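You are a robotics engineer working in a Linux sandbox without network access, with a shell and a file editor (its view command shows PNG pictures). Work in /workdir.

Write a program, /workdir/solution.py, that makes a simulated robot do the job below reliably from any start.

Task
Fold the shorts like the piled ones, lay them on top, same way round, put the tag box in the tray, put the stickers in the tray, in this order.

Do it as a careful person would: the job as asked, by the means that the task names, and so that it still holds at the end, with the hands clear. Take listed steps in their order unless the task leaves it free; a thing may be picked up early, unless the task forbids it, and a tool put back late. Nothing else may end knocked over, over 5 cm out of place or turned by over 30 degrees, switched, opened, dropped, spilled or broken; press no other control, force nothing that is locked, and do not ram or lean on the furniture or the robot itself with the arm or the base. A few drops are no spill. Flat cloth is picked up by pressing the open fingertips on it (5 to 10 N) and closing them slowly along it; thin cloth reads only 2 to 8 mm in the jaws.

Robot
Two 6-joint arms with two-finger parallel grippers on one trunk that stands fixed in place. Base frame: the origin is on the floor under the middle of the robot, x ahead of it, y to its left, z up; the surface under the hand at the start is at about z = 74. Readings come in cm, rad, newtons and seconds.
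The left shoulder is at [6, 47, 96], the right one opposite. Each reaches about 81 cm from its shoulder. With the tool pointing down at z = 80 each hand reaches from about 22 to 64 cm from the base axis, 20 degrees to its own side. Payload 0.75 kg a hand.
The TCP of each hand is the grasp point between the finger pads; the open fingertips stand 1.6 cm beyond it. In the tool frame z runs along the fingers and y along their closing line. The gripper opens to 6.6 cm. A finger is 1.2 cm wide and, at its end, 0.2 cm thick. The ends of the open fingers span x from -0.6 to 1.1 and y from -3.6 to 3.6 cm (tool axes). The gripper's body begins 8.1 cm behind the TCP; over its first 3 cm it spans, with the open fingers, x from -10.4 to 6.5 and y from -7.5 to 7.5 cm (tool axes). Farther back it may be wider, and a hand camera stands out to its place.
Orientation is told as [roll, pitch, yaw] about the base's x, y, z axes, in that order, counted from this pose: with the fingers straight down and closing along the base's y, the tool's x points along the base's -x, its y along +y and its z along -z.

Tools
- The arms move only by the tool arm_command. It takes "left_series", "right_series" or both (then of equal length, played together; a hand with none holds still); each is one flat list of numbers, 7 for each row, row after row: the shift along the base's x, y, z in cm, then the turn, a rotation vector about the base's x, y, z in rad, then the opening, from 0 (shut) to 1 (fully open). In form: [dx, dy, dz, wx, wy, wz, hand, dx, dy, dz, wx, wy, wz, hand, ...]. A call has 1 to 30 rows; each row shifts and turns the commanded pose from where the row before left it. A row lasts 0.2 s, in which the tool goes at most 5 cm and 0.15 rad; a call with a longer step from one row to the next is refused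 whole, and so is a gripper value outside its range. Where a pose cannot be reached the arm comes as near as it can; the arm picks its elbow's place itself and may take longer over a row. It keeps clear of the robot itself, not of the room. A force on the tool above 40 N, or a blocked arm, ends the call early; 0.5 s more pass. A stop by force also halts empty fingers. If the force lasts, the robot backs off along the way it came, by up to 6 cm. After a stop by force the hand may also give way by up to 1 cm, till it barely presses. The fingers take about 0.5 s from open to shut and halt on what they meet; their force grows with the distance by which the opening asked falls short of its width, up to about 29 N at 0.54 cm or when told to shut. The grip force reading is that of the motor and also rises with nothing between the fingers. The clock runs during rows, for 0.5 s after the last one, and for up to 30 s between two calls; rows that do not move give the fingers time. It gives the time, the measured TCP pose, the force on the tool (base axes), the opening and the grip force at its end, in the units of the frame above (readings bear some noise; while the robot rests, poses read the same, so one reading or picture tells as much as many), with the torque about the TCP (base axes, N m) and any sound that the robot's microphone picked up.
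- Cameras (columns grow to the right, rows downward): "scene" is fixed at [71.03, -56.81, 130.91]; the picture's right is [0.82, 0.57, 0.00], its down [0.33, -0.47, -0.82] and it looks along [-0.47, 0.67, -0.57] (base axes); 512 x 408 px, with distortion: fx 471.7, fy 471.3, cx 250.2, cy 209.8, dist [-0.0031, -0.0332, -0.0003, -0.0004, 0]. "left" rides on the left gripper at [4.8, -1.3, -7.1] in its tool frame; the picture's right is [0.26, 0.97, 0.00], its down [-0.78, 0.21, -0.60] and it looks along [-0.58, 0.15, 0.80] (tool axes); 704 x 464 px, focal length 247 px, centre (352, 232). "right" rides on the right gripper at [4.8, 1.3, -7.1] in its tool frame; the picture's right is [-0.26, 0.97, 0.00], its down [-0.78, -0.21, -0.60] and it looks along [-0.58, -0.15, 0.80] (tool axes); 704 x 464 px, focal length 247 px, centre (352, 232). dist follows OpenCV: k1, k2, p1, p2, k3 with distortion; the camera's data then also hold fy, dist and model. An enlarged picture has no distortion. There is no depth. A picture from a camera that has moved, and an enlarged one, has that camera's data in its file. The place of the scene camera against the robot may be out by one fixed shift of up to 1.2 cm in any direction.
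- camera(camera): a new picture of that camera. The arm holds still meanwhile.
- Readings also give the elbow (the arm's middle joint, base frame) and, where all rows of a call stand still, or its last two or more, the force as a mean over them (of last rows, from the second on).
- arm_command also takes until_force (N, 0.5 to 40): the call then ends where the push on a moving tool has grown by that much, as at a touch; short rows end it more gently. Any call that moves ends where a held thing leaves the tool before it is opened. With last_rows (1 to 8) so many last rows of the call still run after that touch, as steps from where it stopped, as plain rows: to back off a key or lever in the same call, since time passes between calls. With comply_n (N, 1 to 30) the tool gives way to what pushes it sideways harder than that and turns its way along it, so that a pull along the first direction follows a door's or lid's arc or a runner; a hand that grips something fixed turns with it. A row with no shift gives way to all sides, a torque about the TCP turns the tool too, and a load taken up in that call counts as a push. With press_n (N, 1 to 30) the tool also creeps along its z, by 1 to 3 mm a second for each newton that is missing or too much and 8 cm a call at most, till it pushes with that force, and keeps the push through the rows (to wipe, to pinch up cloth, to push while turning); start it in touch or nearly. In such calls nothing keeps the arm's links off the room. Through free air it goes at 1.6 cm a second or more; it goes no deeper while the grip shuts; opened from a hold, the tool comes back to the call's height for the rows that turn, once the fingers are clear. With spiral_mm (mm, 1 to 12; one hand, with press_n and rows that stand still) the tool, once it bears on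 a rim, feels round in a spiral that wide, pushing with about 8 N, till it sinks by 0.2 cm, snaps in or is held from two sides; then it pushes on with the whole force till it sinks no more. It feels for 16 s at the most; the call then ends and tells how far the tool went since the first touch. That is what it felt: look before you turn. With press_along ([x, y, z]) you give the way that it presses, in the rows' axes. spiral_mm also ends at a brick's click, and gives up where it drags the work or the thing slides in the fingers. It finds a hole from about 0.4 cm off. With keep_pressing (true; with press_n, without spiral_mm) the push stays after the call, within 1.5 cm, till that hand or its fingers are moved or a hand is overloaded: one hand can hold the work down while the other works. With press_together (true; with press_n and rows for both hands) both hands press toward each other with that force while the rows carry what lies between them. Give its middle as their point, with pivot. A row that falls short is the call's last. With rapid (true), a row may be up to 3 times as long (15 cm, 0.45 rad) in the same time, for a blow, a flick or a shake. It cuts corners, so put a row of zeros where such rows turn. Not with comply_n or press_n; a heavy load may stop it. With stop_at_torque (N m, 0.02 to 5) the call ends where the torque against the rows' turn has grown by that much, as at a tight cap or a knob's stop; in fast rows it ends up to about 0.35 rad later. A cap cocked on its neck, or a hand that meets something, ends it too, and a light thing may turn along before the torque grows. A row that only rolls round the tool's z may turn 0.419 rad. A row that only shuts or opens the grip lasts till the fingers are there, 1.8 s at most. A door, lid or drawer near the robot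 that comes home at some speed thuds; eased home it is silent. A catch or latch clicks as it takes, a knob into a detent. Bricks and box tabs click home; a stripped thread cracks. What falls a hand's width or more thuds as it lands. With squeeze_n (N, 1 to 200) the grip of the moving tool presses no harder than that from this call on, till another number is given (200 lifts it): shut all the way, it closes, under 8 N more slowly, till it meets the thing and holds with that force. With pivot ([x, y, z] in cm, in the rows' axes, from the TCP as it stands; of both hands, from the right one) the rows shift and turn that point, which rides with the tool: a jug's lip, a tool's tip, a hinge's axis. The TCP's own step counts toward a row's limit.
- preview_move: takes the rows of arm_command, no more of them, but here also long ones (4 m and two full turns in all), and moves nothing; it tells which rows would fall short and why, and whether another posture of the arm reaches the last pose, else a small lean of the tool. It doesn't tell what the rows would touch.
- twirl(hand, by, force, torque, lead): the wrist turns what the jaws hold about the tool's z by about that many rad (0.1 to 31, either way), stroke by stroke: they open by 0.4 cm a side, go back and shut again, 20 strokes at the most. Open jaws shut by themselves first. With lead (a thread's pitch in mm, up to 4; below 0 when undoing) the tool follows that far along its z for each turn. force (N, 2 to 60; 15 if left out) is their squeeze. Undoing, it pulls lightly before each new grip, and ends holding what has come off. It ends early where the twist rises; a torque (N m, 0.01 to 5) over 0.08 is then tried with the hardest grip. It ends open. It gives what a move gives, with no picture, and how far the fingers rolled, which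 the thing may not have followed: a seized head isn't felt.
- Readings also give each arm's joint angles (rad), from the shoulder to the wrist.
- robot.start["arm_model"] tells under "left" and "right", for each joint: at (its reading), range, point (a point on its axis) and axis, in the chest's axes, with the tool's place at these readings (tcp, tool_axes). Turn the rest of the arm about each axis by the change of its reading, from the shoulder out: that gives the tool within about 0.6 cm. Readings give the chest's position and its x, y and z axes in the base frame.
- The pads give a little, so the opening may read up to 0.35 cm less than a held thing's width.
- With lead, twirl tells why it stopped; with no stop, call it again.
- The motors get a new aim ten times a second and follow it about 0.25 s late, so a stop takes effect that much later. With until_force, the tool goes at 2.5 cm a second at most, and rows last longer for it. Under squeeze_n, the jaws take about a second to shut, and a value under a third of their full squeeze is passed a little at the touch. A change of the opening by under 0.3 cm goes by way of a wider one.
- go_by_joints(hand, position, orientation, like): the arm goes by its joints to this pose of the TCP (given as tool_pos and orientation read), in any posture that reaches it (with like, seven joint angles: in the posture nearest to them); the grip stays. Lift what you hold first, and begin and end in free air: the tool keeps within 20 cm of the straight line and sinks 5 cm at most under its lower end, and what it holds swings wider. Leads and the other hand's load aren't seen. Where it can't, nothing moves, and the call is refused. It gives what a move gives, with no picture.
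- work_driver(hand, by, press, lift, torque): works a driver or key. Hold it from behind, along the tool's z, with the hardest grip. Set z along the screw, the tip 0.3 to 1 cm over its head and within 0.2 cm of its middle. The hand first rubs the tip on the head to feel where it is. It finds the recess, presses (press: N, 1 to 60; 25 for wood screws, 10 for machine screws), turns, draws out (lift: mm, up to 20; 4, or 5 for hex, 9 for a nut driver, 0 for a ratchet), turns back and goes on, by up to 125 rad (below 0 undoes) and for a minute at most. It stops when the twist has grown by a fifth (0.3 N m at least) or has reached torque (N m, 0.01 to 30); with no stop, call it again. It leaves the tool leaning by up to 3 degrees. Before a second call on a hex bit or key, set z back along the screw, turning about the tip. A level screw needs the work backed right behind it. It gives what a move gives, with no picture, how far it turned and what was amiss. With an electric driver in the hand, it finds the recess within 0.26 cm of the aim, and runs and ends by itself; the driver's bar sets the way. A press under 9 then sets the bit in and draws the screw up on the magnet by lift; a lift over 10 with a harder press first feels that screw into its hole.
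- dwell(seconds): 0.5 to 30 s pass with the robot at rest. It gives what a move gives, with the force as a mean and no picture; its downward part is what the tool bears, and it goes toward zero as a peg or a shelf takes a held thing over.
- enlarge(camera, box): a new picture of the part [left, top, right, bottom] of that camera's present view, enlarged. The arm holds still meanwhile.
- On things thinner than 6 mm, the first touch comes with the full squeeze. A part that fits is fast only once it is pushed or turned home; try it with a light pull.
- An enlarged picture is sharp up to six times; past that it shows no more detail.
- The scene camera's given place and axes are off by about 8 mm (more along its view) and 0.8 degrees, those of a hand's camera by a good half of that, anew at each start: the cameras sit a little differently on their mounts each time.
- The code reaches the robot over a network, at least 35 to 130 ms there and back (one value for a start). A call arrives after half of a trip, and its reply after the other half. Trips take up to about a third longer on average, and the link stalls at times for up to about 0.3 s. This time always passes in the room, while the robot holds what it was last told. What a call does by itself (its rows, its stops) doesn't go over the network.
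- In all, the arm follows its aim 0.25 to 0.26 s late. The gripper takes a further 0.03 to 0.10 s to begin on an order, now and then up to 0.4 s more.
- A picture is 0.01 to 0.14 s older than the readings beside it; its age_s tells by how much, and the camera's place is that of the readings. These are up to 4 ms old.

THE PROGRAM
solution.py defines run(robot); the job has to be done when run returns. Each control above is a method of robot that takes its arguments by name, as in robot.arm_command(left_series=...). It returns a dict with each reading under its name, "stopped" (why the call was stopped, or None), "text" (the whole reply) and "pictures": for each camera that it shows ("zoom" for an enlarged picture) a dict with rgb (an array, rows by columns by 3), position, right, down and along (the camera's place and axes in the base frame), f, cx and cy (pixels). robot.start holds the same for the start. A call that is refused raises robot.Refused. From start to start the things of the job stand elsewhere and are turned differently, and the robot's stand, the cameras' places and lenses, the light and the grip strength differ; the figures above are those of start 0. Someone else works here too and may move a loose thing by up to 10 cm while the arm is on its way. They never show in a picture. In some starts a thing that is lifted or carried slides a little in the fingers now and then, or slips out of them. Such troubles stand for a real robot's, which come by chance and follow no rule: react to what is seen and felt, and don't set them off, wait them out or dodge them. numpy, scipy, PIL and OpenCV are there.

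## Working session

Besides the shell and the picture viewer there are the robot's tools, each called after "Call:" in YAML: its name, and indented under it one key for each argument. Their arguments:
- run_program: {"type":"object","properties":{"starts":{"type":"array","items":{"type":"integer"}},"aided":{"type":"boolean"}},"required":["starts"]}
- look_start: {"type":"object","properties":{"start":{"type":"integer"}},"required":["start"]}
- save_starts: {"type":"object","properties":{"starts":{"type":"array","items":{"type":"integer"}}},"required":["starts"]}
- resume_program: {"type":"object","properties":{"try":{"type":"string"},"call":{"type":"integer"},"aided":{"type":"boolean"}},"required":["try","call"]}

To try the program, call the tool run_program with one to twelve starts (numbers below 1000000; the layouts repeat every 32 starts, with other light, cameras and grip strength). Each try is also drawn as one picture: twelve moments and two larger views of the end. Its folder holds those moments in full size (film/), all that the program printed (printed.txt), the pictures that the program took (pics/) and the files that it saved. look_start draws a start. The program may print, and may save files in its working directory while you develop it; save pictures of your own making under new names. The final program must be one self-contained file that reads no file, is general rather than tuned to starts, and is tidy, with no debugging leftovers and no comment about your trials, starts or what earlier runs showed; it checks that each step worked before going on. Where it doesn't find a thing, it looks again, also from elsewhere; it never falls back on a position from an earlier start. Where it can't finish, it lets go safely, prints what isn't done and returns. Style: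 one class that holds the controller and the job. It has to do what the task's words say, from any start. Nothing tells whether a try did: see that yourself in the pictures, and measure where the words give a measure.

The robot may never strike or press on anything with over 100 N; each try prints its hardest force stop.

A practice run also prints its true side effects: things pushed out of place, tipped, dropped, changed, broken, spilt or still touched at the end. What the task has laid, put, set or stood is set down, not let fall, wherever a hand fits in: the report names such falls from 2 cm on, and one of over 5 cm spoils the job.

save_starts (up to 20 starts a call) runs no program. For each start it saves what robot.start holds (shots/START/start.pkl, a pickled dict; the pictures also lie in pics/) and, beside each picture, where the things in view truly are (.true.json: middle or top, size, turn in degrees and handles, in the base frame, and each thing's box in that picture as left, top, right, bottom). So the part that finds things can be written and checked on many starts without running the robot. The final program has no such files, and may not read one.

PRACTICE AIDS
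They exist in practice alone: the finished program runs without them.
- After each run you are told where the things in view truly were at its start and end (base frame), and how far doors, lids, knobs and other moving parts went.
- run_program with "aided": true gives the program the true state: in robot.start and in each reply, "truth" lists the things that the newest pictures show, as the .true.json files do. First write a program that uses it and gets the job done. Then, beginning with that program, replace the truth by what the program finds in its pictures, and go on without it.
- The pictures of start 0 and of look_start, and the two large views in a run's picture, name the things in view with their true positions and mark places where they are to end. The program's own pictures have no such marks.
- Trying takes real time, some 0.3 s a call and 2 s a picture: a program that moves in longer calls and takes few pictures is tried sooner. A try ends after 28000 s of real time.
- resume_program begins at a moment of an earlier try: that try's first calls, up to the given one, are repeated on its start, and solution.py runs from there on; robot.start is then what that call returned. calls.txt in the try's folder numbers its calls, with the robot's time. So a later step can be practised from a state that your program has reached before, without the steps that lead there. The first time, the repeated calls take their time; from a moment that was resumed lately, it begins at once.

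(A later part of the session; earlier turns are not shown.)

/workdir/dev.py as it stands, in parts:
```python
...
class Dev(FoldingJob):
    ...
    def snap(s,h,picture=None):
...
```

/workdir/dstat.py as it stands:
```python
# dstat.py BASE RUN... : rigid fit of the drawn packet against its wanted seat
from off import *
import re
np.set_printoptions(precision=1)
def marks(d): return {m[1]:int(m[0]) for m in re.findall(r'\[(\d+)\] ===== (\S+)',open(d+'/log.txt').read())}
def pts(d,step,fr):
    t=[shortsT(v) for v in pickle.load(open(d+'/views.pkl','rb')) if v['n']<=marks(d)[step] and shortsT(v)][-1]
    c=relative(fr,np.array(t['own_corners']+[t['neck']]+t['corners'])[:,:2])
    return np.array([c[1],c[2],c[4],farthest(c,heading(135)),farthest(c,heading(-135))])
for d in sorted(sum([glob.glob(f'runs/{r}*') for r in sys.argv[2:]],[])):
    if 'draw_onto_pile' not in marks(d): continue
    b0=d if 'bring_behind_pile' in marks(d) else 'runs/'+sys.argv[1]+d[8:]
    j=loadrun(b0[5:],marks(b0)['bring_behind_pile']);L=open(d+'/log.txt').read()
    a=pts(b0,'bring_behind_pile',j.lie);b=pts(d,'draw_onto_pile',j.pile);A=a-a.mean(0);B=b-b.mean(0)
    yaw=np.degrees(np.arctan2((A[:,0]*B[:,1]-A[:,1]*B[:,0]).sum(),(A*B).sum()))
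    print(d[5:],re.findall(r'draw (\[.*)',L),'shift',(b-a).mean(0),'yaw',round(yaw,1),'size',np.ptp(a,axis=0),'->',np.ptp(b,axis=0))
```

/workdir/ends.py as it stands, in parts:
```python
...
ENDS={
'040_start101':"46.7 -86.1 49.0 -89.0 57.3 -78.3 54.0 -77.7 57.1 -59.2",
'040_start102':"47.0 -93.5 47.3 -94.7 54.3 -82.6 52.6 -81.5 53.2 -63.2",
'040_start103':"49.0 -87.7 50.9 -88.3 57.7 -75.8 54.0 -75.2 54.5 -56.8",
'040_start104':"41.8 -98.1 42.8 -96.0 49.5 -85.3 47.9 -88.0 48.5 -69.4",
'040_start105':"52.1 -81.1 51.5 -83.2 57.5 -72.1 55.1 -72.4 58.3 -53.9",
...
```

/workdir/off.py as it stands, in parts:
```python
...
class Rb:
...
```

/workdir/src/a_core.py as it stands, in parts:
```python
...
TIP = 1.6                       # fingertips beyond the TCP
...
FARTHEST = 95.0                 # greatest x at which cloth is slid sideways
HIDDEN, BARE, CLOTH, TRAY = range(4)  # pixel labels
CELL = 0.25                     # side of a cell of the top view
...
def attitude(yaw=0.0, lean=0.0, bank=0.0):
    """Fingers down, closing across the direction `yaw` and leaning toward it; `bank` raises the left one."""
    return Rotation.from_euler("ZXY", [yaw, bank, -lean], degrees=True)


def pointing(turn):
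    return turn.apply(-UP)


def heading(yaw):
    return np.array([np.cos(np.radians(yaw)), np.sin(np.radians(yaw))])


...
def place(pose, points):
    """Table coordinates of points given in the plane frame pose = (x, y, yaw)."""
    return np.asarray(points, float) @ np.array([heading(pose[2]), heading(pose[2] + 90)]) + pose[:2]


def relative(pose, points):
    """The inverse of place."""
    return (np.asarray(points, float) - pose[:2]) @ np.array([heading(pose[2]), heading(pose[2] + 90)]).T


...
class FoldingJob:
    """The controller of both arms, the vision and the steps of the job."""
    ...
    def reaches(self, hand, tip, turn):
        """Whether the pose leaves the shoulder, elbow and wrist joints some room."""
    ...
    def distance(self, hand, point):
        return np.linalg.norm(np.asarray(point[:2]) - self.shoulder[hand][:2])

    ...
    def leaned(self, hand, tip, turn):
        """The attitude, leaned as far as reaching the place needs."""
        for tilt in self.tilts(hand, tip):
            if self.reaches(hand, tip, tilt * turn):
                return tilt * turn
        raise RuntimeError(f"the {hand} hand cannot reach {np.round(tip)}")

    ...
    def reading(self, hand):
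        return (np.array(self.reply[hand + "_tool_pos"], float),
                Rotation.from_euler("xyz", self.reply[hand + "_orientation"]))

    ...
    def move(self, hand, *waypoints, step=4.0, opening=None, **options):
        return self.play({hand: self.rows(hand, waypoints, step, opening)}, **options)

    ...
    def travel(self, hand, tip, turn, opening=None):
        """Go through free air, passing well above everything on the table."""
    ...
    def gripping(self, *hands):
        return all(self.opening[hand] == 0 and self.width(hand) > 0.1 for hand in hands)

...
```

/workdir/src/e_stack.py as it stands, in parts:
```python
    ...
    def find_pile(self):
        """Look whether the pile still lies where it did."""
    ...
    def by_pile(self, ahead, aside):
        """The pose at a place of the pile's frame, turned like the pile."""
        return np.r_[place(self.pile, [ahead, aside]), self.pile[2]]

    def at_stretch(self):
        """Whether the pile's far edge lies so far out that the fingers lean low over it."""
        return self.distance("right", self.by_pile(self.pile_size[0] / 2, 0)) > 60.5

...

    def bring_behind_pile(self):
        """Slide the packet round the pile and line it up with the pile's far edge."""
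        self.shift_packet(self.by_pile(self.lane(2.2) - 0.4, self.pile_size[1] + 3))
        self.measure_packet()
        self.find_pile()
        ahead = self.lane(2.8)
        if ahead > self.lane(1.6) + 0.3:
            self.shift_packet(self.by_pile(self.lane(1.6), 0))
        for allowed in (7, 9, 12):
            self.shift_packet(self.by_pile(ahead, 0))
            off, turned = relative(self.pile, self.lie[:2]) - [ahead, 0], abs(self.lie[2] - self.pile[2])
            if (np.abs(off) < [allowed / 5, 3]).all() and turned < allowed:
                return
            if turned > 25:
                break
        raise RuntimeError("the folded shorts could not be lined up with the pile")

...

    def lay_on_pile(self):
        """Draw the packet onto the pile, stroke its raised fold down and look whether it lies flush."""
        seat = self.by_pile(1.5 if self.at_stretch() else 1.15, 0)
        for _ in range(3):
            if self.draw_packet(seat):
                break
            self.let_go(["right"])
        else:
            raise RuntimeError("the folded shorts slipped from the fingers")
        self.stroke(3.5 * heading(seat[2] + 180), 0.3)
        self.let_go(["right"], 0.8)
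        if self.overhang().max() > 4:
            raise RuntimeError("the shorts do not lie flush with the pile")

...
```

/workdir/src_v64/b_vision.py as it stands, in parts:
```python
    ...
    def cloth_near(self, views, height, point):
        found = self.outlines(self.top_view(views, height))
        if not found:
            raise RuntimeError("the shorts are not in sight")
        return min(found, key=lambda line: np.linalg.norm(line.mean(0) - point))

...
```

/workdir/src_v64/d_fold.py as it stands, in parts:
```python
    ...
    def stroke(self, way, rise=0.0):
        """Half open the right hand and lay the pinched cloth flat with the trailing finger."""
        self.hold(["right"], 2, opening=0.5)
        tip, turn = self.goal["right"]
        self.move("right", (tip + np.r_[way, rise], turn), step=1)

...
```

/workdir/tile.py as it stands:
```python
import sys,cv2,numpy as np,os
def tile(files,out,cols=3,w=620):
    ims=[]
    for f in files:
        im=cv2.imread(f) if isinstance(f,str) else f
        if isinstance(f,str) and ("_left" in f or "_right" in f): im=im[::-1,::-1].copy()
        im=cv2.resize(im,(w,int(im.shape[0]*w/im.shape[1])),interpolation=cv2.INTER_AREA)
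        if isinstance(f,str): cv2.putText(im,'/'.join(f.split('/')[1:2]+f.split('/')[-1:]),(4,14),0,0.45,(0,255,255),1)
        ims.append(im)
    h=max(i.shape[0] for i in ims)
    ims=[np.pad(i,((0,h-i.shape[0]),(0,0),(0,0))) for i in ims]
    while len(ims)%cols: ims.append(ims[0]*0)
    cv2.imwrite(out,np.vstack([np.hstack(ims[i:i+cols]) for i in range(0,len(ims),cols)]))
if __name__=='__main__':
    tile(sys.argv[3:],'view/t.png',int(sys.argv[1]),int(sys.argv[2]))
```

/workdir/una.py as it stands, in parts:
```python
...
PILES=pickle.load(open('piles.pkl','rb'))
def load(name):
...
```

```bash
cd /workdir && for k in 155 156 158; do echo == $k; python3 - <<E
L=[l.split() for l in open('runs/078_start$k/calls.txt')]
t=0;o=[]
for l in L:
    d=float(l[1])-t;t=float(l[1])
    o.append(('[%s]'%l[0] if int(l[0])%20==0 else '')+('c' if l[3]=='camera' else '%.1f'%d+('' if l[3]=='arm_command' else l[3]))+' '.join(l[4:]))
print(' '.join(o))
E
done; ls; ls runs | sed 's/_start.*//' | uniq -c | tail -40 | tr '\n' ' '
```

```text
== 155
1.6 1.8 c 1.2 c 2.1 c 1.6 c 1.8 c 2.1 c 3.0 c 1.6 c 5.1 c [20]1.2 c 2.9 c 1.2 c 2.2 c 2.0 c 3.2 c 2.0 c 2.4 c 2.2 c 2.8 5.8 [40]c 1.2 c 3.0 c 1.2 c 2.8 0.8 2.5 1.6 1.6 1.5 1.6 1.0 1.8 3.9 0.8 0.8 2.5 [60]1.6 2.4 0.7 1.0 1.6 2.5 c 2.0 c 2.8 c 1.2 c 3.5 0.7 0.8 0.9 2.5 1.6 2.6 [80]0.9 4.6 0.8 0.7 2.0 1.8 3.8 c 2.1 c 2.8 c 1.2 c 2.9 0.8 2.5 1.6 2.8 0.7 [100]0.8 1.0 1.6 2.5 c 1.2 c 2.8 c 1.2 c 3.3 0.8 0.9 0.9 2.6 1.6 2.9 1.0 6.6 [120]1.0 0.7 1.6 1.2 0.9 1.8 4.8 c 2.5 c 2.8 c 1.6 c 2.9 2.6 1.6 4.1 0.8 1.0 [140]1.5 2.4 c 1.1 c 2.8 c 2.0 c 4.1 3.8 0.8 2.6 1.5 7.6 0.9 1.4 6.6 1.8 2.0 [160]1.8 3.6 2.1 c 1.2 c 2.8 c 1.6 c 3.8 1.3 0.8 0.7 2.6 1.6 1.6 2.9 0.8 0.8 [180]0.7 2.7 1.6 1.5 1.0 0.8 0.9 1.8 3.6 2.4 c 2.1 c 3.0 c 1.6 c 2.9 0.7 0.9 [200]0.9 2.5 1.6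 6.7 0.7 0.8 1.0 1.6 2.9 c 1.2 c 3.0 c 1.6 c 3.0 c 2.0 c [220]3.1 c 1.7 c 3.1 c 1.3 c 2.8 c 1.2 c 4.3 0.7 0.8 0.8 2.5 1.6 5.2 1.0 [240]0.9 1.6 2.8 c 1.2 c 3.0 c 1.2 c 4.0 0.7 0.9 0.8 2.5 1.6 1.6 2.5 1.0 2.2 [260]0.7 1.0 0.8 5.8 0.8 0.8 1.1 1.4 1.2 1.8 1.9 c 1.2 c 2.8 c 1.1 c 2.2 1.8 [280]c 1.6 c 2.8 c 2.1 c 2.9 c 2.0 c 7.4 c 0.6preview_move 1.3 0.8 1.2 2.7 1.2 0.8 [300]2.5 0.8 1.2 0.7 2.6 1.6 2.0 1.7 c 2.1 c 1.2 c 2.8 c 2.1 c 2.9 c 2.0 [320]c 2.3 c 0.1preview_move 1.4 0.7 1.2 2.4 1.1 0.8 0.8 3.1 0.8 1.2 0.7 2.6 1.6 2.0 1.9 c [340]3.5 0.7
== 156
1.6 2.2 c 1.2 c 2.3 c 1.2 c 1.9 c 1.2 c 3.0 c 1.3 c 5.0 c [20]1.2 c 2.8 c 1.2 c 1.9 c 1.2 c 3.2 c 1.2 c 2.4 c 1.1 c 2.4 5.1 [40]c 1.6 c 2.8 c 1.2 c 2.7 0.7 2.6 1.5 1.6 1.6 1.5 1.6 0.9 1.8 3.7 2.5 1.6 [60]1.5 0.8 0.9 1.6 2.2 c 1.2 c 2.7 c 1.2 c 3.5 0.7 2.6 1.6 7.1 1.0 4.5 0.8 [80]0.8 0.7 1.2 1.7 3.8 c 1.1 c 2.8 c 1.2 c 2.8 0.9 0.7 2.6 1.6 2.3 0.8 0.7 [100]1.0 1.6 2.3 c 1.2 c 2.8 c 1.2 c 3.3 0.7 0.8 2.6 1.5 2.2 0.9 6.6 1.1 0.9 [120]0.8 1.1 1.2 0.9 1.8 5.1 c 1.2 c 2.8 c 1.2 c 2.9 0.7 2.6 1.5 1.6 3.6 0.7 [140]1.0 1.5 2.2 c 1.2 c 3.0 c 1.2 c 4.0 4.0 2.6 1.5 7.4 0.9 1.4 6.7 1.6 2.0 [160]1.8 3.5 2.2 c 1.1 c 2.9 c 1.2 c 3.9 0.8 0.8 2.5 1.6 2.9 0.8 0.7 0.8 2.6 [180]1.5 1.6 1.0 0.8 1.0 1.5 3.6 2.2 c 1.2 c 2.7 c 1.2 c 2.9 0.8 0.7 0.8 2.5 [200]1.6 5.4 0.7 0.8 0.9 1.6 3.1 c 1.2 c 2.8 c 1.2 c 2.9 c 1.1 c 2.8 c [220]1.2 c 2.8 c 1.2 c 2.7 c 1.2 c 4.3 0.8 0.7 0.8 2.5 1.6 4.9 0.8 0.8 0.9 [240]1.6 2.8 c 1.2 c 2.8 c 1.2 c 4.0 0.8 0.7 0.8 2.5 1.6 1.6 3.4 1.0 2.1 0.8 [260]0.7 0.8 5.9 0.7 0.8 2.0 1.3 1.2 1.7 2.0 c 1.1 c 2.8 c 1.2 c 2.0 1.6 c [280]1.1 c 2.8 c 1.2 c 2.9 c 1.2 c 9.5 c 1.1 c 1.0 c 0.4preview_move 0.1preview_move 0.1preview_move 0.0preview_move [300]1.4 1.1 0.8 0.7 1.0 1.9 1.2 0.7 3.4 0.8 0.7 1.2 2.5 1.6 1.6 1.7 c 2.2 c 1.6 [320]c 2.8 c 1.1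 c 2.9 c 1.2 c 2.5 c 0.1preview_move 1.4 1.2 2.5 1.2 0.7 3.4 1.2 0.7 [340]2.6 1.5 1.0 1.8 c 3.6 0.8
== 158
2.5 1.8 c 1.2 c 1.9 c 1.3 c 1.8 c 1.6 c 3.1 c 1.2 c 5.3 c [20]1.2 c 2.9 c 1.2 c 2.6 c 1.3 c 3.3 c 1.3 c 2.5 c 1.3 c 3.2 5.3 [40]c 1.2 c 3.0 c 1.3 c 2.7 0.9 2.6 1.6 1.6 1.6 1.0 1.8 4.3 c 1.2 c 2.8 [60]c 1.2 c 3.6 1.0 0.8 0.8 2.6 1.7 2.8 1.0 4.6 0.9 0.8 0.8 1.2 1.9 3.8 c 1.2 [80]c 2.9 c 1.2 c 2.9 0.8 0.8 2.6 1.7 1.2 0.8 1.0 1.6 3.0 c 1.3 c 2.8 c [100]1.2 c 3.3 1.0 0.8 0.9 2.6 1.6 6.6 1.0 6.7 1.2 0.8 1.2 1.2 1.0 1.8 3.2 c 1.3 [120]c 2.8 c 1.2 c 3.0 2.6 1.6 1.6 4.6 0.8 1.1 1.6 3.4 c 1.2 c 2.8 c 1.2 [140]c 4.3 4.0 1.0 0.8 2.6 1.6 2.6 1.0 1.4 6.7 1.6 1.3 1.8 3.8 2.4 c 1.2 c 2.9 [160]c 1.2 c 2.9 0.8 0.8 0.8 2.6 1.6 6.4 0.9 0.8 1.0 1.7 3.4 c 1.3 c 3.0 c [180]1.3 c 3.1 c 1.2 c 3.1 c 1.2 c 2.9 c 1.2 c 2.9 c 1.2 c 4.3 0.8 [200]0.8 0.8 2.7 1.6 5.0 1.0 1.1 1.6 2.6 c 1.2 c 3.1 c 1.2 c 3.9 0.8 0.8 1.1 [220]2.6 1.6 1.6 1.6 0.8 2.6 1.6 2.6 1.0 2.4 0.8 0.8 0.8 5.8 0.8 0.8 0.8 1.3 1.4 1.2 [240]1.8 2.0 c 1.2 c 2.8 c 1.2 c 3.1 2.4 c 1.3 c 2.8 c 1.2 c 3.2 c [260]1.2 c 7.2 c 0.4preview_move 1.4 0.9 0.8 0.8 1.2 0.8 0.8 3.0 1.2 0.8 0.9 2.6 0.8 0.8 0.8 [280]1.2 0.8 2.7 1.6 1.8 1.8 c 2.3 c 1.3 c 2.8 c 1.2 c 2.9 c 1.3 c 2.3 [300]c 0.1preview_move 1.4 1.3 2.4 1.2 0.8 0.8 3.4 0.8 0.8 0.8 1.3 0.8 0.8 0.8 2.6 1.7 1.2 1.8 [320]c 3.7 0.8
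__pycache__
all.sh
astat.py
base.py
bstat.py
cal.py
cal2.py
cal3.py
cal4.py
cal5.py
calA.pkl
chk.py
defl.py
det1.py
det2.py
det3.py
dev.py
dstat.py
e1.py
e2.py
e3.py
e4.py
e5.py
e6.py
e7.py
e8.py
e9.py
ends.py
final_040.py
final_067.py
final_077.py
final_078.py
final_candidate.py
gap.py
gfit.py
halves.py
hem.py
hs.py
hz.py
last.py
lastv.py
lib.py
mk.py
mk2.py
mk3.py
mont.py
nfit.pkl
nfit.py
off.py
one.sh
outline.npy
pics
piles.pkl
pre.py
pv.py
pz.py
rep.py
res.py
room.py
runs
seat.npy
seat.py
shots
sl.py
solution.py
sq.py
src
src_v27
src_v36
src_v38
src_v40
src_v45
src_v47
src_v64
st2.py
stages.py
start0
sumfold.py
t1.py
t2.py
tile.py
tk.pkl
tk.py
tk2.py
tk3.py
una.py
ust.py
var.sh
view
x1.py
x2.py
x3.py
x4.py
x5.py
x6.py
x7.py
x8.py
x9.py
xfit.py
yfit.py
zs.py
     10 038      12 039      12 040       1 041      12 042      12 043      12 044      12 045      12 046      12 047       1 048       1 049       1 050       1 051       1 052       1 053       1 054       1 055       1 056       1 057       1 058       1 059      12 060       1 061       1 062       1 063      12 064       1 065       1 066      12 067       1 069      12 070       1 071       1 072       1 073       1 074       1 075       1 076      12 077      12 078 
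```

```bash
cd /workdir && cat mk2.py; echo ------; cat mk3.py; echo -----; cat off.py
```

```text
# mk2.py experiment.py [try call]
import sys,pickle,glob
K={tuple(pickle.load(open(f,'rb'))['pictures']['scene']['position'].round(2).tolist()):int(f.split('/')[1]) for f in glob.glob('shots/*/start.pkl')}
import json
K.update({tuple(round(x,2) for x in json.load(open(f))['position']):int(f.split('start')[1].split('/')[0]) for f in glob.glob('runs/0[34]*/pics/000_scene.json')})
s=''.join(open(f).read() for f in sorted(glob.glob('src/[a-y]_*.py')))+open('dev.py').read()
s+=f"KEYS={K}\ndef which(robot):\n    p=robot.start['pictures']['scene']['position']\n    return KEYS[min(KEYS,key=lambda k:np.linalg.norm(p-k))]\n"
s+=f"STATE={(open(f'runs/{sys.argv[2]}/state{sys.argv[3]}.pkl','rb').read().hex(),int(sys.argv[3])) if len(sys.argv)>2 else ()}\n"
s+=open(sys.argv[1]).read()
compile(s,'solution.py','exec');open('solution.py','w').write(s)

import re
used=set(re.findall(r'self\.(\w+)',s));have=set(re.findall(r'def (\w+)',s))|{n for l in s.split('\n') if ' = ' in l for n in re.findall(r'self\.(\w+)',l.split(' = ')[0])}
print('undefined:',used-have-{'P'})
------
# mk3.py experiment.py RUN step : states of all starts of RUN after step, keyed by the right tool's reading
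import sys,pickle,glob,re
s=''.join(open(f).read() for f in sorted(glob.glob('src/[a-y]_*.py')))+open('dev.py').read()
S={}
for d in sorted(glob.glob(f'runs/{sys.argv[2]}_*')):
    m=re.search(r'\[(\d+)\] ===== '+sys.argv[3]+r' (\S+)',open(d+'/log.txt').read())
    if m: S[float(m[2])]=(int(d.split('start')[1]),open(f'{d}/state{m[1]}.pkl','rb').read().hex(),int(m[1]));print(d[5:],m[1],end='; ')
s+=f"STATES={S}\ndef resumed(robot):\n    k,*st=STATES[min(STATES,key=lambda t:abs(t-robot.start['time_s']))]\n    return Dev(robot,*st),k\n"
s+=open(sys.argv[1]).read()
compile(s,'solution.py','exec');open('solution.py','w').write(s)
used=set(re.findall(r'self\.(\w+)',s));have=set(re.findall(r'def (\w+)',s))|{n for l in s.split('\n') if ' = ' in l for n in re.findall(r'self\.(\w+)',l.split(' = ')[0])}
print('undefined:',used-have-{'P'},len(s))
-----
import pickle,glob,cv2,numpy as np,json,sys
np.set_printoptions(precision=2,suppress=True,linewidth=170)
exec(''.join(open(f).read() for f in sorted(glob.glob('/workdir/src/[a-y]_*.py'))))
class Rb:
    def __init__(s,k): s.start=pickle.load(open(f'/workdir/shots/{k%32}/start.pkl','rb'))
from tile import tile
def loadrun(name,n=None):
    k=int(name.split('start')[1]);j=FoldingJob(Rb(k));d=f'/workdir/runs/{name}/'
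    S=sorted(glob.glob(d+'state*.pkl'),key=lambda f:int(f.split('state')[1][:-4]))
    j.__dict__.update(pickle.load(open(S[-1] if n is None else d+f'state{n}.pkl','rb')));j.note=print
    j.V=pickle.load(open(d+'views.pkl','rb'));j.dir=d;return j
def getview(j,v):
    s=v['sensitivity'];w=j.snap(v['hand'],dict(v,rgb=cv2.imread(j.dir+f"v{v['n']:03d}_{v['hand']}.png")[...,::-1].copy()));w['sensitivity']=s
    if 'tool' in v: w['tool']=v['tool'];w['open']=v['open']
    else:
        p=j.robot.start['pictures'][v['hand']];t,R=j.reading(v['hand']);A=lambda q:np.array([q['right'],q['down'],q['along']]).T;D=Rotation.from_matrix(A(v)@A(p).T)
        w['tool']=(v['position']+D.apply(t-p['position']),D*R);w['open']=(w['labels'][330:400,340:364]!=0).mean()>.3 or w['smooth'][240:300,345:360].max(2).mean()>80
    return w
def ortho(j,views,c,size=(60,60),h=1,s=7,label=''):
    X,Y=np.meshgrid(c[0]+size[0]/2-np.arange(int(size[0]*s))/s,c[1]+size[1]/2-np.arange(int(size[1]*s))/s,indexing='ij')
    out=np.zeros(X.shape+(3,),np.uint8);done=np.zeros(X.shape,bool)
    for v in views:
        v=getview(j,v) if 'rgb' not in v else v;uv=np.clip(j.project(v,np.stack([X,Y,X*0+74+h],-1)),-9,9999).astype(np.float32)
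        im=cv2.remap(v['rgb'],uv,None,cv2.INTER_CUBIC);ok=cv2.remap(cv2.erode(cv2.morphologyEx((v['labels']>0).astype(np.uint8),cv2.MORPH_CLOSE,np.ones((9,9))),np.ones((7,7))),uv,None,cv2.INTER_NEAREST)>0
        out[ok&~done]=im[ok&~done];done|=ok
    out=out[...,::-1].copy();cv2.putText(out,label,(3,14),0,0.5,(0,255,255),1)
    return out,lambda P:np.int32(np.c_[(c[1]+size[1]/2-np.array(P)[:,1])*s,(c[0]+size[0]/2-np.array(P)[:,0])*s])
def shortsT(v): return ([t for t in v['truth'] if 'own_corners' in t] or [None])[0]
```

```bash
cd /workdir && cat dev.py; echo -----; ls -lt x*.py e?.py | head -5; echo; cat $(ls -t x?.py | head -1); echo ----; cat $(ls -t e?.py | head -1); echo ----; cat seat.py; tail -30 runs/070_start*/log.txt | tail -40
```

```text
import pickle,time,traceback
np.set_printoptions(precision=1,suppress=True,linewidth=200)
LOG=open('log.txt','w')
class Rec:
    def __init__(s,r): s.r=r;s.start=r.start;s.Refused=r.Refused;s.n=0;s.truth=r.start.get('truth',[])
    def __getattr__(s,k):
        def f(**kw):
            s.n+=1;o=getattr(s.r,k)(**kw)
            if k=='camera': s.truth=o.get('truth',[])
            return o
        return f
class Dev(FoldingJob):
    def __init__(s,robot,state=None,n0=0):
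        super().__init__(Rec(robot));s.V=[];s.robot.n=n0
        if state: s.__dict__.update(pickle.loads(bytes.fromhex(state)))
    def note(s,*a): print(f'[{s.robot.n}]',*[round(float(x),2) if isinstance(x,float) else x for x in a],file=LOG,flush=True)
    def mark(s,name):
        s.note('=====',name,s.reply['time_s'])
        pickle.dump({k:v for k,v in s.__dict__.items() if k not in('robot','reply','V')},open(f'state{s.robot.n}.pkl','wb'))
    def play(s,tracks,**kw):
        r=super().play(tracks,**kw);q=s.reply
        extra=[l for l in q['text'].split('\n') if not l.startswith(('left_','right_','chest','time_s','right joints','left joints'))]
        for h in tracks: s.note('  .',h[0],'tip',s.pose(h)[0],'goal',s.goal[h][0],'F',q[h+'_contact_force'],'w',q[h+'_gripper_width'],kw.get('press_n',''),q['stopped'] or '',*extra)
        if not r: s.note('STOP',q['stopped'],*extra)
        return r
    def snap(s,h,picture=None):
        v=super().snap(h,picture);s.V.append({k:x for k,x in v.items() if k not in('rgb','smooth','labels')});s.V[-1].update(n=s.robot.n,truth=s.robot.truth)
        cv2.imwrite(f'v{s.robot.n:03d}_{h}.png',v['rgb'][...,::-1]);pickle.dump(s.V,open('views.pkl','wb'))
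        for t in s.robot.truth:
            if 'own_corners' in t:
                m=(t['own_corners'],t['neck'],t['top_z'])
                if m!=getattr(s,'lastT',None): s.note('T',*m)
                s.lastT=m
        return v
    def calibrate(s,views):
        super().calibrate(views);s.note('cal',[np.degrees(e[:6]) for e in s.errors.values()])
    def steps(s,*names):
        try:
            for n in names: (getattr(s,n)() if isinstance(n,str) else getattr(s,n[0])(*n[1:]));s.mark(n)
        except Exception: s.note(traceback.format_exc());s.mark('fail')
    def peek(s,*cams):
        for c in cams or('scene',):
            v=s.robot.camera(camera=c)['pictures'][c]
            if c=='left':
                q=np.array([v['right'],v['down'],v['along']])@(np.r_[s.pile[:2]+[8,10],77]-v['position']);u=v['f']*q[:2]/q[2]+[v['cx'],v['cy']]
                z=s.robot.enlarge(camera=c,box=[int(x) for x in(u[0]-110,u[1]-70,u[0]+110,u[1]+70)])['pictures']['zoom']['rgb'];cv2.imwrite(f'z{s.robot.n:03d}.png',z[::-1,::-1,::-1])
        for t in s.robot.truth:
            if 'own_corners' in t: s.note('T',t['own_corners'],t['neck'],t['top_z'])
    def zoom(s,point,half=20,c='left'):
        v=s.robot.camera(camera=c)['pictures'][c];v=dict(v,hand=c,sensitivity=s.sensitivity(c,*s.reading(c),np.array(v['position']),camera=True))
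        u=s.project(v,np.array(point,float));r=half*v['f']/((point-v['position'])@v['along'])
        z=s.robot.enlarge(camera=c,box=[int(x) for x in np.clip((u[0]-r,u[1]-r*.66,u[0]+r,u[1]+r*.66),0,(703,463,703,463))])['pictures']['zoom']['rgb'];cv2.imwrite(f'z{s.robot.n:03d}.png',z[::-1,::-1,::-1])
        for t in s.robot.truth:
            if 'own_corners' in t: s.note('T',t['own_corners'],t['neck'],t['top_z'])
    def own(s,c='right'):
        z=s.robot.camera(camera=c)['pictures'][c]['rgb'];cv2.imwrite(f'z{s.robot.n:03d}.png',z[::-1,::-1,::-1])
    def find_mount(s,h,views):
        r=super().find_mount(h,views);s.note('mount',h,s.errors[h][12:].round(2).tolist(),r);return r
    def show(s):
        s.park('right');s.travel('left',np.array([33,max(s.pile[1]+66,-14),112.]),attitude(-88,50),0);s.zoom(np.r_[s.pile[:2],77],24);s.park('left')
    def draw_onto_pile(s): s.lay_on_pile()
    def draw_packet(s,seat):
        far=s.at_stretch();p=s.fold_point(seat,1.35 if far else 1.6)[:2];s.note('draw',relative(s.lie,p),*s.level_pose('right',np.r_[p,75.2],s.lie[2]-90,0,10*far));return super().draw_packet(seat)
def after(name,f):
    def g(s,*a,**k):
        r=getattr(FoldingJob,name)(s,*a,**k);s.note(*f(s,r,a));return r
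    setattr(Dev,name,g)
after('measure_pile',lambda s,r,a:("shorts",s.lie,s.length,s.hem_width,s.waist_width,"pile",s.pile,s.pile_size,s.pile_height))
after('bring_waist_near',lambda s,r,a:("near",s.lie))
after('find_right_half',lambda s,r,a:("half",s.lie))
after('find_half',lambda s,r,a:("folded half",s.lie,r))
after('measure_packet',lambda s,r,a:("packet",s.lie,np.ptp(s.packet_shape,axis=0)))
after('find_pile',lambda s,r,a:("pile again",s.pile))
after('shift_packet',lambda s,r,a:("shift",a[0],"got",s.lie-a[0]))
after('overhang',lambda s,r,a:("stack",r.ravel()))
after('find_tray',lambda s,r,a:("tray",s.tray,s.tray_size))
after('spot_thing',lambda s,r,a:("spot",a[1],a[3],*r))
after('spread_packet',lambda s,r,a:("spread",float(a[0])))
after('pinch',lambda s,r,a:("pinched",*[s.width(h) for h in a[0]]))
-----
-rw-r--r-- 1 agent agent   69 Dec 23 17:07 x8.py
-rw-r--r-- 1 agent agent  301 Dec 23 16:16 x9.py
-rw-r--r-- 1 agent agent 1124 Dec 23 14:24 x5.py
-rw-r--r-- 1 agent agent 1100 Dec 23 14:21 x4.py
-rw-r--r-- 1 agent agent 1597 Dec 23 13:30 xfit.py

def run(robot):
    j,k=resumed(robot)
    j.steps('draw_onto_pile')
----
def run(robot):
    b=B(robot);T=b.truth();x0=T['own_corners'][0][0];yc=T['neck'][1];D=[]
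    def shot(h,u,v,z,yaw=0,pitch=0,g=1):
        b.go(h,((x0+u,yc+v,z),ori(yaw,pitch),g),v=4);b.go(h,(b.ctip(h),))
        r=robot.camera(camera=h);c=dict(r['pictures'][h]);c.pop('rgb')
        D.append(dict(h=h,cam=c,pos=b.last[h+'_tool_pos'],ori=b.last[h+'_orientation'],q=b.last[h+'_joint angles'],truth=r['truth']))
    for a in((4,30,115),(20,38,105,-60),(25,38,100,-90,20),(10,50,92),(8,45,92,45),(4,50,110)): shot('left',*a)
    b.go('left',((35,35,110),),v=4)
    for a in((4,0,119),(4,-25,119),(4,-49,119),(12,-49,100),(15,-15,100),(15,10,100),(4,20,116),(30,5,92),(30,-20,95),(20,-20,110,45),(25,-30,110,90),(20,0,110,-45),(25,0,110,-90),(4,0,119),(20,0,112,0,-20),(4,0,119,0,0,0)): shot('right',*a)
    pickle.dump(D,open('cal.pkl','wb'))
----
exec(open('dstat.py').read().split('for d in sorted')[0])
PILES=pickle.load(open('piles.pkl','rb'))
rows=[]
for d in sorted(sum([glob.glob(f'runs/{r}*') for r in sys.argv[1:]],[])):
    m=marks(d)
    if 'draw_onto_pile' not in m or 'bring_behind_pile' not in m: continue
    S=pickle.load(open(f"{d}/state{m['bring_behind_pile']}.pkl",'rb'));L=open(d+'/log.txt').read();k=int(d[14:])
    y,l=map(float,re.search(r'draw \[.*\] (\S+) (\S+)',L).groups())
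    V=pickle.load(open(d+'/views.pkl','rb'));t=[shortsT(v) for v in V if shortsT(v)][-1]
    P=PILES[k%32][0];fr=np.r_[P['centre'][:2],P['yaw']+90]
    c=relative(fr,np.array(t['own_corners']+[t['neck']]+t['corners'])[:,:2]);o=np.r_[c.max(0),-c.min(0)]-np.array([13.9,15.85]*2)
    s=S['packet_shape'];pm=relative(fr,S['pile'][:2])
    rows.append([int(d[5:8]),k,y+90-S['lie'][2],l,s[:,0].max(),-s[:,0].min(),s[:,1].max(),-s[:,1].min(),*pm,*S['pile_size']/2,*o])
X=np.array(rows);np.save('seat.npy',X)
print('run k askew lean | xmax xmin ymax ymin | pile off x y half x y | far left near right')
for r in X[np.argsort(X[:,3])]: print(' '.join(f'{v:3.0f}' if i<4 else f'{v:5.1f}' for i,v in enumerate(r)))tail: option used in invalid context -- 3
```

```bash
cd /workdir && python3 - <<'E'
from una import *
for n in sorted(ENDS,key=lambda n:(int(n.split('start')[1])%32,n)):
    if n[:3] not in('067','077','078'): continue
    k=int(n.split('start')[1]);P=PILES[k%32][0];t=np.r_[P['centre'][:2],P['yaw']+90]
    E=np.array(ENDS[n].split(),float).reshape(-1,2);c=relative(t,E)
    print(n,'L',k%32,t,'d %.1f'%np.linalg.norm(place(t,[13.9,0])-[6,-47]),'far/left/right',np.r_[c.max(0),-c[:,1].min()]-[13.9,15.85,15.85],'waist mean %.1f'%((c[2,0]+c[4,0])/2-13.9),'hem',c[:2,0])
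E
```

```text
067_start128 L 0 [ 42.5 -72.8  -5. ] d 57.1 far/left/right [ 0.5 -0.4 -0.1] waist mean 0.2 hem [6. 7.]
078_start160 L 0 [ 42.5 -72.8  -5. ] d 57.1 far/left/right [ 0.  -0.6  0.6] waist mean -0.2 hem [3.9 6.4]
067_start129 L 1 [ 52.1 -78.7   0. ] d 67.9 far/left/right [ 6.5 -9.1  1.7] waist mean 5.3 hem [ 1.3 12.4]
078_start161 L 1 [ 52.1 -78.7   0. ] d 67.9 far/left/right [ 2.7 -2.1  0.2] waist mean 2.6 hem [4.8 8.8]
067_start130 L 2 [ 44. -67.   0.] d 55.6 far/left/right [-0.2 -1.8 -0.9] waist mean -0.2 hem [4.5 5.6]
078_start162 L 2 [ 44. -67.   0.] d 55.6 far/left/right [ 0.3 -0.6 -1.3] waist mean -0.0 hem [4.8 6.6]
067_start131 L 3 [ 40.8 -72.2  -2. ] d 55.1 far/left/right [ 0.4 -0.7 -0.3] waist mean 0.3 hem [5.7 6.6]
078_start163 L 3 [ 40.8 -72.2  -2. ] d 55.1 far/left/right [ 1.1 -2.7  1.2] waist mean 0.5 hem [5.  5.2]
067_start132 L 4 [ 45.5 -72.9  -5. ] d 59.8 far/left/right [-1.3 -0.9  0.3] waist mean -1.7 hem [5.8 6.5]
067_start133 L 5 [ 43.  -73.3  -3. ] d 57.6 far/left/right [-0.8 -0.6 -0.4] waist mean -1.0 hem [6.7 7.2]
067_start134 L 6 [ 41.1 -79.2   1. ] d 58.5 far/left/right [-0.5 -1.7  0.8] waist mean -0.6 hem [4.1 6.4]
067_start135 L 7 [ 42.2 -73.6   4. ] d 56.2 far/left/right [ 0.1  0.1 -0.3] waist mean -0.4 hem [2.5 5.2]
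067_start136 L 8 [ 35.3 -82.9   4. ] d 55.5 far/left/right [-1.1 -3.  -0.2] waist mean -1.3 hem [5.9 6.7]
067_start137 L 9 [ 44.9 -67.6  -3. ] d 56.9 far/left/right [-0.5 -0.8 -1.3] waist mean -0.9 hem [6.2 6.1]
067_start138 L 10 [ 42.4 -83.3   5. ] d 61.3 far/left/right [ 0.5 -1.5  0.2] waist mean 0.2 hem [4.  5.8]
067_start139 L 11 [ 38.6 -74.   -1. ] d 53.9 far/left/right [ 0.7 -2.   0.2] waist mean 0.1 hem [3.1 6.8]
077_start140 L 12 [ 41.4 -82.4   5. ] d 60.0 far/left/right [-0.9 -1.1  0.7] waist mean -1.0 hem [4.9 5.8]
077_start141 L 13 [ 38.6 -79.6   1. ] d 56.6 far/left/right [-0.3 -1.3  0.4] waist mean -0.5 hem [4.4 7. ]
077_start142 L 14 [ 42.7 -87.4   8. ] d 63.5 far/left/right [ 0.3 -0.2 -0.9] waist mean -0.2 hem [4.5 7.9]
077_start143 L 15 [ 42.6 -87.5  -2. ] d 65.0 far/left/right [-1.  -1.3 -0.6] waist mean -1.4 hem [5.1 5.8]
077_start144 L 16 [ 35.6 -82.4  -6. ] d 57.0 far/left/right [ 0.5 -1.6  0.4] waist mean 0.1 hem [5.6 6.6]
077_start145 L 17 [ 47.7 -83.6   3. ] d 66.2 far/left/right [-1.5 -1.7  0.6] waist mean -1.8 hem [2.  4.1]
077_start146 L 18 [ 39.5 -77.3   0. ] d 56.3 far/left/right [ 0.3 -2.6  0.6] waist mean 0.3 hem [3.2 5.7]
077_start147 L 19 [ 44.7 -78.2   3. ] d 60.8 far/left/right [-0.5 -1.4  0.4] waist mean -0.5 hem [5.1 6.2]
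077_start148 L 20 [ 40.7 -72.   -1. ] d 54.8 far/left/right [ 1.  -2.2  0.9] waist mean 0.6 hem [4.5 5.5]
077_start149 L 21 [ 43.4 -67.3   7. ] d 54.5 far/left/right [-0.5 -1.3  0.4] waist mean -0.6 hem [4.7 5. ]
077_start150 L 22 [ 38.7 -82.   -3. ] d 58.7 far/left/right [ 0.1 -1.7  0.1] waist mean -0.2 hem [5.9 6.8]
077_start151 L 23 [ 47.8 -68.3   0. ] d 59.6 far/left/right [-1.3 -0.8 -0.8] waist mean -1.6 hem [4.5 5.7]
078_start152 L 24 [ 40.6 -82.9  -1. ] d 60.5 far/left/right [ 0.6 -1.  -0.4] waist mean 0.3 hem [5.7 8.2]
078_start153 L 25 [ 50.5 -77.    1. ] d 65.5 far/left/right [ 0.5 -2.3 -0.2] waist mean 0.1 hem [3.5 7.1]
078_start154 L 26 [ 44.1 -88.4  -2. ] d 66.8 far/left/right [-1.2 -1.3 -0.9] waist mean -1.6 hem [4.3 6. ]
078_start155 L 27 [ 44.6 -73.7   0. ] d 58.9 far/left/right [ 0.5 -1.4 -1.1] waist mean 0.2 hem [4.7 6. ]
078_start156 L 28 [ 37.6 -66.6   0. ] d 49.5 far/left/right [-0.3 -0.5 -0.6] waist mean -0.5 hem [5.6 6.5]
078_start157 L 29 [ 47.4 -76.4   0. ] d 62.6 far/left/right [ 0.4 -0.7 -0.2] waist mean 0.4 hem [4.5 6.5]
078_start158 L 30 [ 42.5 -87.8   4. ] d 64.2 far/left/right [-0.7 -0.5 -1.4] waist mean -1.2 hem [5.3 7.3]
078_start159 L 31 [ 41.9 -77.1  -1. ] d 58.3 far/left/right [-0.4 -0.  -0.2] waist mean -1.1 hem [6.6 7.2]
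```

```bash
cd /workdir && cp -r src src_v78 && python3 - <<'E'
p='src/e_stack.py';s=open(p).read()
s=s.replace('''    def bring_behind_pile(self):
''','''    def far_edge(self):
        """How far ahead of the pile's middle the left camera sees the cloth end along the waistband."""
        own = relative(self.pile, self.cloth_near([self.snap("left")], self.pile_height, self.pile[:2]))
        band = (own[:, 0] > self.pile_size[0] / 2 - 4) & (np.abs(own[:, 1] - 0.2 * self.pile_size[1]) < 5)
        return np.median(own[band, 0]) if band.any() else np.nan

    def post_lookout(self):
        """Post the left hand in line with the pile's far edge, to watch the packet come over it."""
        for aside in range(70, 120, 2):
            post = self.by_pile(self.pile_size[0] / 2, aside)[:2]
            if self.distance("left", post) < 68:
                break
        self.travel("left", np.r_[post, self.table + 28], attitude(self.pile[2] - 90, 15), opening=1)
        self.pile_edge = self.far_edge()

    def bring_behind_pile(self):
''')
s=s.replace('''        self.find_pile()
        ahead =''','''        self.find_pile()
        self.post_lookout()
        ahead =''')
s=s.replace('''    def lay_on_pile(self):
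''','''    def draw_flush(self):
        """Draw on till the left camera sees the waistband end with the pile's far edge."""
        left = 3 * LAST_PULL
        for _ in range(4):
            beyond = self.far_edge() - self.pile_edge - 0.3
            pull = min(beyond, left) if np.isfinite(beyond) else left - 2 * LAST_PULL
            if pull < 0.3 or not self.gripping("right"):
                return
            tip, turn = self.goal["right"]
            self.move("right", (tip - np.r_[pull * heading(self.pile[2]), 0], turn), step=0.8)
            left -= pull

    def lay_on_pile(self):
''')
s=s.replace("seat = self.by_pile(1.5 if self.at_stretch() else 1.15, 0)","seat = self.by_pile(LAST_PULL + (1.5 if self.at_stretch() else 1.15), 0.4)")
s=s.replace('''        self.stroke(3.5 * heading(seat''','''        self.draw_flush()
        self.stroke(3.5 * heading(seat''')
open(p,'w').write(s)
p='src/a_core.py';s=open(p).read()
s=s.replace('''HIDDEN, BARE''','''LAST_PULL = 1.3                 # end of the way onto the pile that is gone by sight
HIDDEN, BARE''',1)
open(p,'w').write(s)
E
python3 - <<'E'
from off import *
PILES=pickle.load(open('piles.pkl','rb'))
for k in range(32):
    j=FoldingJob(Rb(k));P=PILES[k][0];j.pile=np.r_[P['centre'][:2],P['yaw']+90];j.pile_size=np.array([27,30.5])
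    for aside in range(70,120,2):
        post=j.by_pile(13.5,aside)[:2]
        if j.distance('left',post)<68: break
    tip=np.r_[post,102];R=j.leaned('left',tip,attitude(j.pile[2]-90,15))
    p=j.robot.start['pictures']['left'];t,R0=j.reading('left');D=R*R0.inv();tcp=tip-TIP*pointing(R)
    eye=tcp+D.apply(p['position']-t);A=D.apply([p['right'],p['down'],p['along']])
    q=A@(np.r_[place(j.pile,[13.5,6]),77]-eye)
    print(k,aside,post,'fingers',pointing(R),'eye in pile',relative(j.pile,eye[:2]),round(eye[2]),'px',247*q[:2]/q[2]+[352,232])
E
```

```text
0 86 [63.44 11.7 ] fingers [ 0.38 -0.5  -0.78] eye in pile [ 9.5  94.26] 106 px [266.9  254.23]
1 94 [65.6 15.3] fingers [ 0.41 -0.48 -0.78] eye in pile [  9.6  102.27] 106 px [268.   258.16]
2 70 [57.5  3. ] fingers [ 0.32 -0.53 -0.78] eye in pile [10.19 78.58] 106 px [278.8  219.78]
3 76 [56.94  3.28] fingers [ 0.3  -0.52 -0.8 ] eye in pile [10.17 84.51] 106 px [278.93 232.18]
4 92 [66.97 17.57] fingers [ 0.43 -0.47 -0.77] eye in pile [  9.23 100.01] 106 px [262.23 269.03]
5 82 [60.77  7.88] fingers [ 0.34 -0.51 -0.79] eye in pile [ 9.92 90.43] 106 px [272.51 243.44]
6 78 [53.24 -0.98] fingers [ 0.28 -0.54 -0.8 ] eye in pile [10.53 86.63] 106 px [285.11 225.8 ]
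7 70 [50.78 -2.83] fingers [ 0.26 -0.53 -0.81] eye in pile [10.79 78.67] 106 px [292.29 216.9 ]
8 74 [43.61 -8.14] fingers [ 0.2  -0.53 -0.82] eye in pile [11.21 82.77] 106 px [297.95 222.51]
9 78 [62.46  9.59] fingers [ 0.37 -0.52 -0.77] eye in pile [ 9.63 86.38] 106 px [268.31 238.87]
10 78 [49.05 -4.42] fingers [ 0.25 -0.53 -0.81] eye in pile [10.94 86.75] 106 px [293.56 223.03]
11 74 [53.39 -0.25] fingers [ 0.27 -0.54 -0.8 ] eye in pile [10.37 82.62] 106 px [284.09 225.05]
12 76 [48.22 -5.51] fingers [ 0.26 -0.55 -0.79] eye in pile [10.89 84.87] 106 px [293.47 217.52]
13 76 [50.77 -3.38] fingers [ 0.26 -0.55 -0.79] eye in pile [10.63 84.82] 106 px [287.2  221.07]
14 78 [45.21 -8.28] fingers [ 0.25 -0.56 -0.79] eye in pile [11.2  86.93] 106 px [298.51 213.76]
15 94 [59.37  5.97] fingers [ 0.33 -0.52 -0.79] eye in pile [ 10.12 102.22] 106 px [275.79 250.64]
16 88 [58.22  3.71] fingers [ 0.32 -0.54 -0.78] eye in pile [ 9.88 96.5 ] 106 px [272.05 244.1 ]
17 86 [56.68  2.99] fingers [ 0.31 -0.52 -0.8 ] eye in pile [10.4  94.61] 106 px [283.46 236.77]
18 76 [53.  -1.3] fingers [ 0.27 -0.54 -0.8 ] eye in pile [10.46 84.67] 106 px [285.24 225.09]
19 78 [54.1  0.4] fingers [ 0.28 -0.52 -0.81] eye in pile [10.61 86.62] 106 px [286.98 228.18]
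20 74 [55.49  1.75] fingers [ 0.3  -0.53 -0.79] eye in pile [10.27 82.63] 106 px [280.58 225.35]
21 70 [48.27  3.82] fingers [ 0.11 -0.34 -0.93] eye in pile [11.72 77.56] 108 px [303.09 266.95]
22 86 [56.68  3.18] fingers [ 0.29 -0.52 -0.8 ] eye in pile [10.13 94.54] 106 px [278.57 242.28]
23 76 [61.3  7.7] fingers [ 0.37 -0.52 -0.77] eye in pile [ 9.96 84.53] 106 px [272.13 229.88]
24 84 [55.56  0.85] fingers [ 0.3  -0.54 -0.78] eye in pile [10.2  92.65] 106 px [280.23 232.3 ]
25 86 [62.5   9.22] fingers [ 0.38 -0.51 -0.77] eye in pile [ 9.85 94.56] 106 px [272.44 241.08]
26 96 [60.94  7.07] fingers [ 0.36 -0.52 -0.77] eye in pile [  9.88 104.54] 106 px [272.24 249.73]
27 78 [58.1  4.3] fingers [ 0.33 -0.53 -0.79] eye in pile [10.13 86.53] 106 px [277.86 230.63]
28 70 [51.1  3.4] fingers [ 0.16 -0.42 -0.89] eye in pile [11.15 77.99] 108 px [295.82 250.49]
29 84 [60.9  7.6] fingers [ 0.35 -0.51 -0.78] eye in pile [ 9.98 92.53] 106 px [274.25 239.92]
30 84 [50.11 -3.06] fingers [ 0.25 -0.52 -0.82] eye in pile [10.92 92.68] 106 px [291.92 234.1 ]
31 80 [56.79  2.65] fingers [ 0.31 -0.54 -0.78] eye in pile [10.19 88.55] 106 px [278.49 230.92]
```

```bash
cd /workdir && ls runs/078_start161/pics | grep left.png | head -20; python3 - <<'E'
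import cv2,glob,numpy as np
F=sorted(glob.glob('/workdir/runs/078_start161/pics/*left.png'))[1:3]
cv2.imwrite('/workdir/view/t.png',np.hstack([cv2.imread(f) for f in F]))
E
```

```text
000_left.png
032_left.png
034_left.png
037_left.png
039_left.png
041_left.png
044_left.png
364_left.png
366_left.png
368_left.png
370_left.png
372_left.png
374_left.png
376_left.png
378_left.png
381_left.png
383_left.png
387_left.png
389_left.png
391_left.png
```

View /workdir/view/t.png

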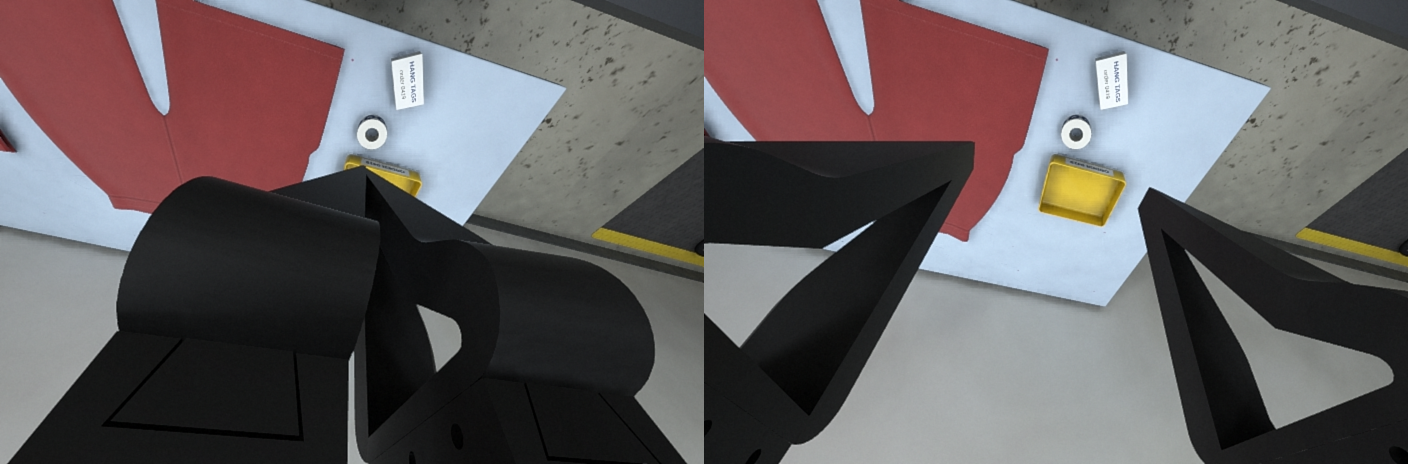

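```bash
cd /workdir && python3 - <<'E'
from off import *
PILES=pickle.load(open('piles.pkl','rb'))
for k in (1,2,4,8,14,21,26,28):
    j=FoldingJob(Rb(k));P=PILES[k][0];j.pile=np.r_[P['centre'][:2],P['yaw']+90];j.pile_size=np.array([27,30.5])
    edge=np.r_[place(j.pile,[13.5,0]),77]
    for aside in range(70,130,2):
        tip=np.r_[j.by_pile(13.5,aside)[:2],74+36];R=attitude(j.pile[2]-90,35)
        if j.reaches('left',tip,R): break
    p=j.robot.start['pictures']['left'];t,R0=j.reading('left');D=R*R0.inv();tcp=tip-TIP*pointing(R)
    eye=tcp+D.apply(p['position']-t);A=D.apply([p['right'],p['down'],p['along']])
    q=A@(np.r_[place(j.pile,[13.5,6]),77]-eye)
    print(k,aside,tip,'fingers',pointing(R),'eye in pile',relative(j.pile,eye[:2]),round(eye[2]),'px',247*q[:2]/q[2]+[352,232])
print()
for k in (1,2,4,8,14,21,26,28):
    j=FoldingJob(Rb(k));P=PILES[k][0];j.pile=np.r_[P['centre'][:2],P['yaw']+90];j.pile_size=np.array([27,30.5])
    for aside in range(70,130,2):
        tip=np.r_[j.by_pile(13.5,aside)[:2],74+36]
        if j.distance('left',tip)<66: break
    R=j.leaned('left',tip,attitude(j.pile[2]-110,15))
    p=j.robot.start['pictures']['left'];t,R0=j.reading('left');D=R*R0.inv();tcp=tip-TIP*pointing(R)
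    eye=tcp+D.apply(p['position']-t);A=D.apply([p['right'],p['down'],p['along']])
    q=A@(np.r_[place(j.pile,[13.5,6]),77]-eye)
    print(k,aside,tip,'fingers',pointing(R),'eye in pile',relative(j.pile,eye[:2]),round(eye[2]),'px',247*q[:2]/q[2]+[352,232])
print(j.robot.start['arm_model']['left']['range'])
E
```

```text
1 128 [ 65.6  49.3 110. ] fingers [ 0.   -0.57 -0.82] eye in pile [ 12.25 136.9 ] 114 px [313.97 239.14]
2 128 [ 57.5  61.  110. ] fingers [ 0.   -0.57 -0.82] eye in pile [ 12.2  136.89] 114 px [313.95 238.98]
4 128 [ 70.1   53.44 110.  ] fingers [-0.05 -0.57 -0.82] eye in pile [ 12.27 136.89] 114 px [314.18 239.1 ]
8 86 [ 42.77   3.83 110.  ] fingers [ 0.04 -0.57 -0.82] eye in pile [12.28 94.96] 114 px [320.61 210.07]
14 90 [ 43.54   3.6  110.  ] fingers [ 0.08 -0.57 -0.82] eye in pile [12.27 98.89] 114 px [320.01 213.35]
21 74 [ 47.78   7.79 110.  ] fingers [ 0.07 -0.57 -0.82] eye in pile [12.23 82.94] 114 px [324.71 196.66]
26 128 [ 62.06  39.05 110.  ] fingers [-0.02 -0.57 -0.82] eye in pile [ 12.24 136.98] 114 px [313.71 238.59]
28 84 [ 51.1  17.4 110. ] fingers [ 0.   -0.57 -0.82] eye in pile [12.28 92.95] 114 px [321.73 208.42]

1 98 [ 65.6  19.3 110. ] fingers [ 0.54 -0.53 -0.66] eye in pile [ 10.5  106.81] 114 px [302.36 251.3 ]
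2 74 [ 57.5   7.  110. ] fingers [ 0.4  -0.62 -0.68] eye in pile [11.59 83.26] 113 px [302.15 199.09]
4 98 [ 67.49  23.55 110.  ] fingers [ 0.58 -0.5  -0.65] eye in pile [  9.74 106.28] 114 px [301.27 279.31]
8 76 [ 43.47  -6.14 110.  ] fingers [ 0.24 -0.69 -0.69] eye in pile [13.08 85.66] 113 px [329.53 168.63]
14 82 [ 44.66  -4.32 110.  ] fingers [ 0.25 -0.65 -0.72] eye in pile [13.22 91.51] 113 px [339.36 180.9 ]
21 70 [ 48.27   3.82 110.  ] fingers [ 0.23 -0.54 -0.81] eye in pile [13.04 79.04] 114 px [341.29 198.73]
26 100 [ 61.08  11.07 110.  ] fingers [ 0.46 -0.61 -0.65] eye in pile [ 11.01 109.19] 113 px [303.96 234.55]
28 70 [ 51.1   3.4 110. ] fingers [ 0.29 -0.61 -0.74] eye in pile [12.3  79.23] 114 px [319.38 193.4 ]
[[-3.05433, 3.05433], [-1.81514, 1.22173], [0.0, 0.0], [0.03491, 3.10669], [-3.05433, 3.05433], [-1.8326, 2.19911], [-3.05433, 3.05433]]
```

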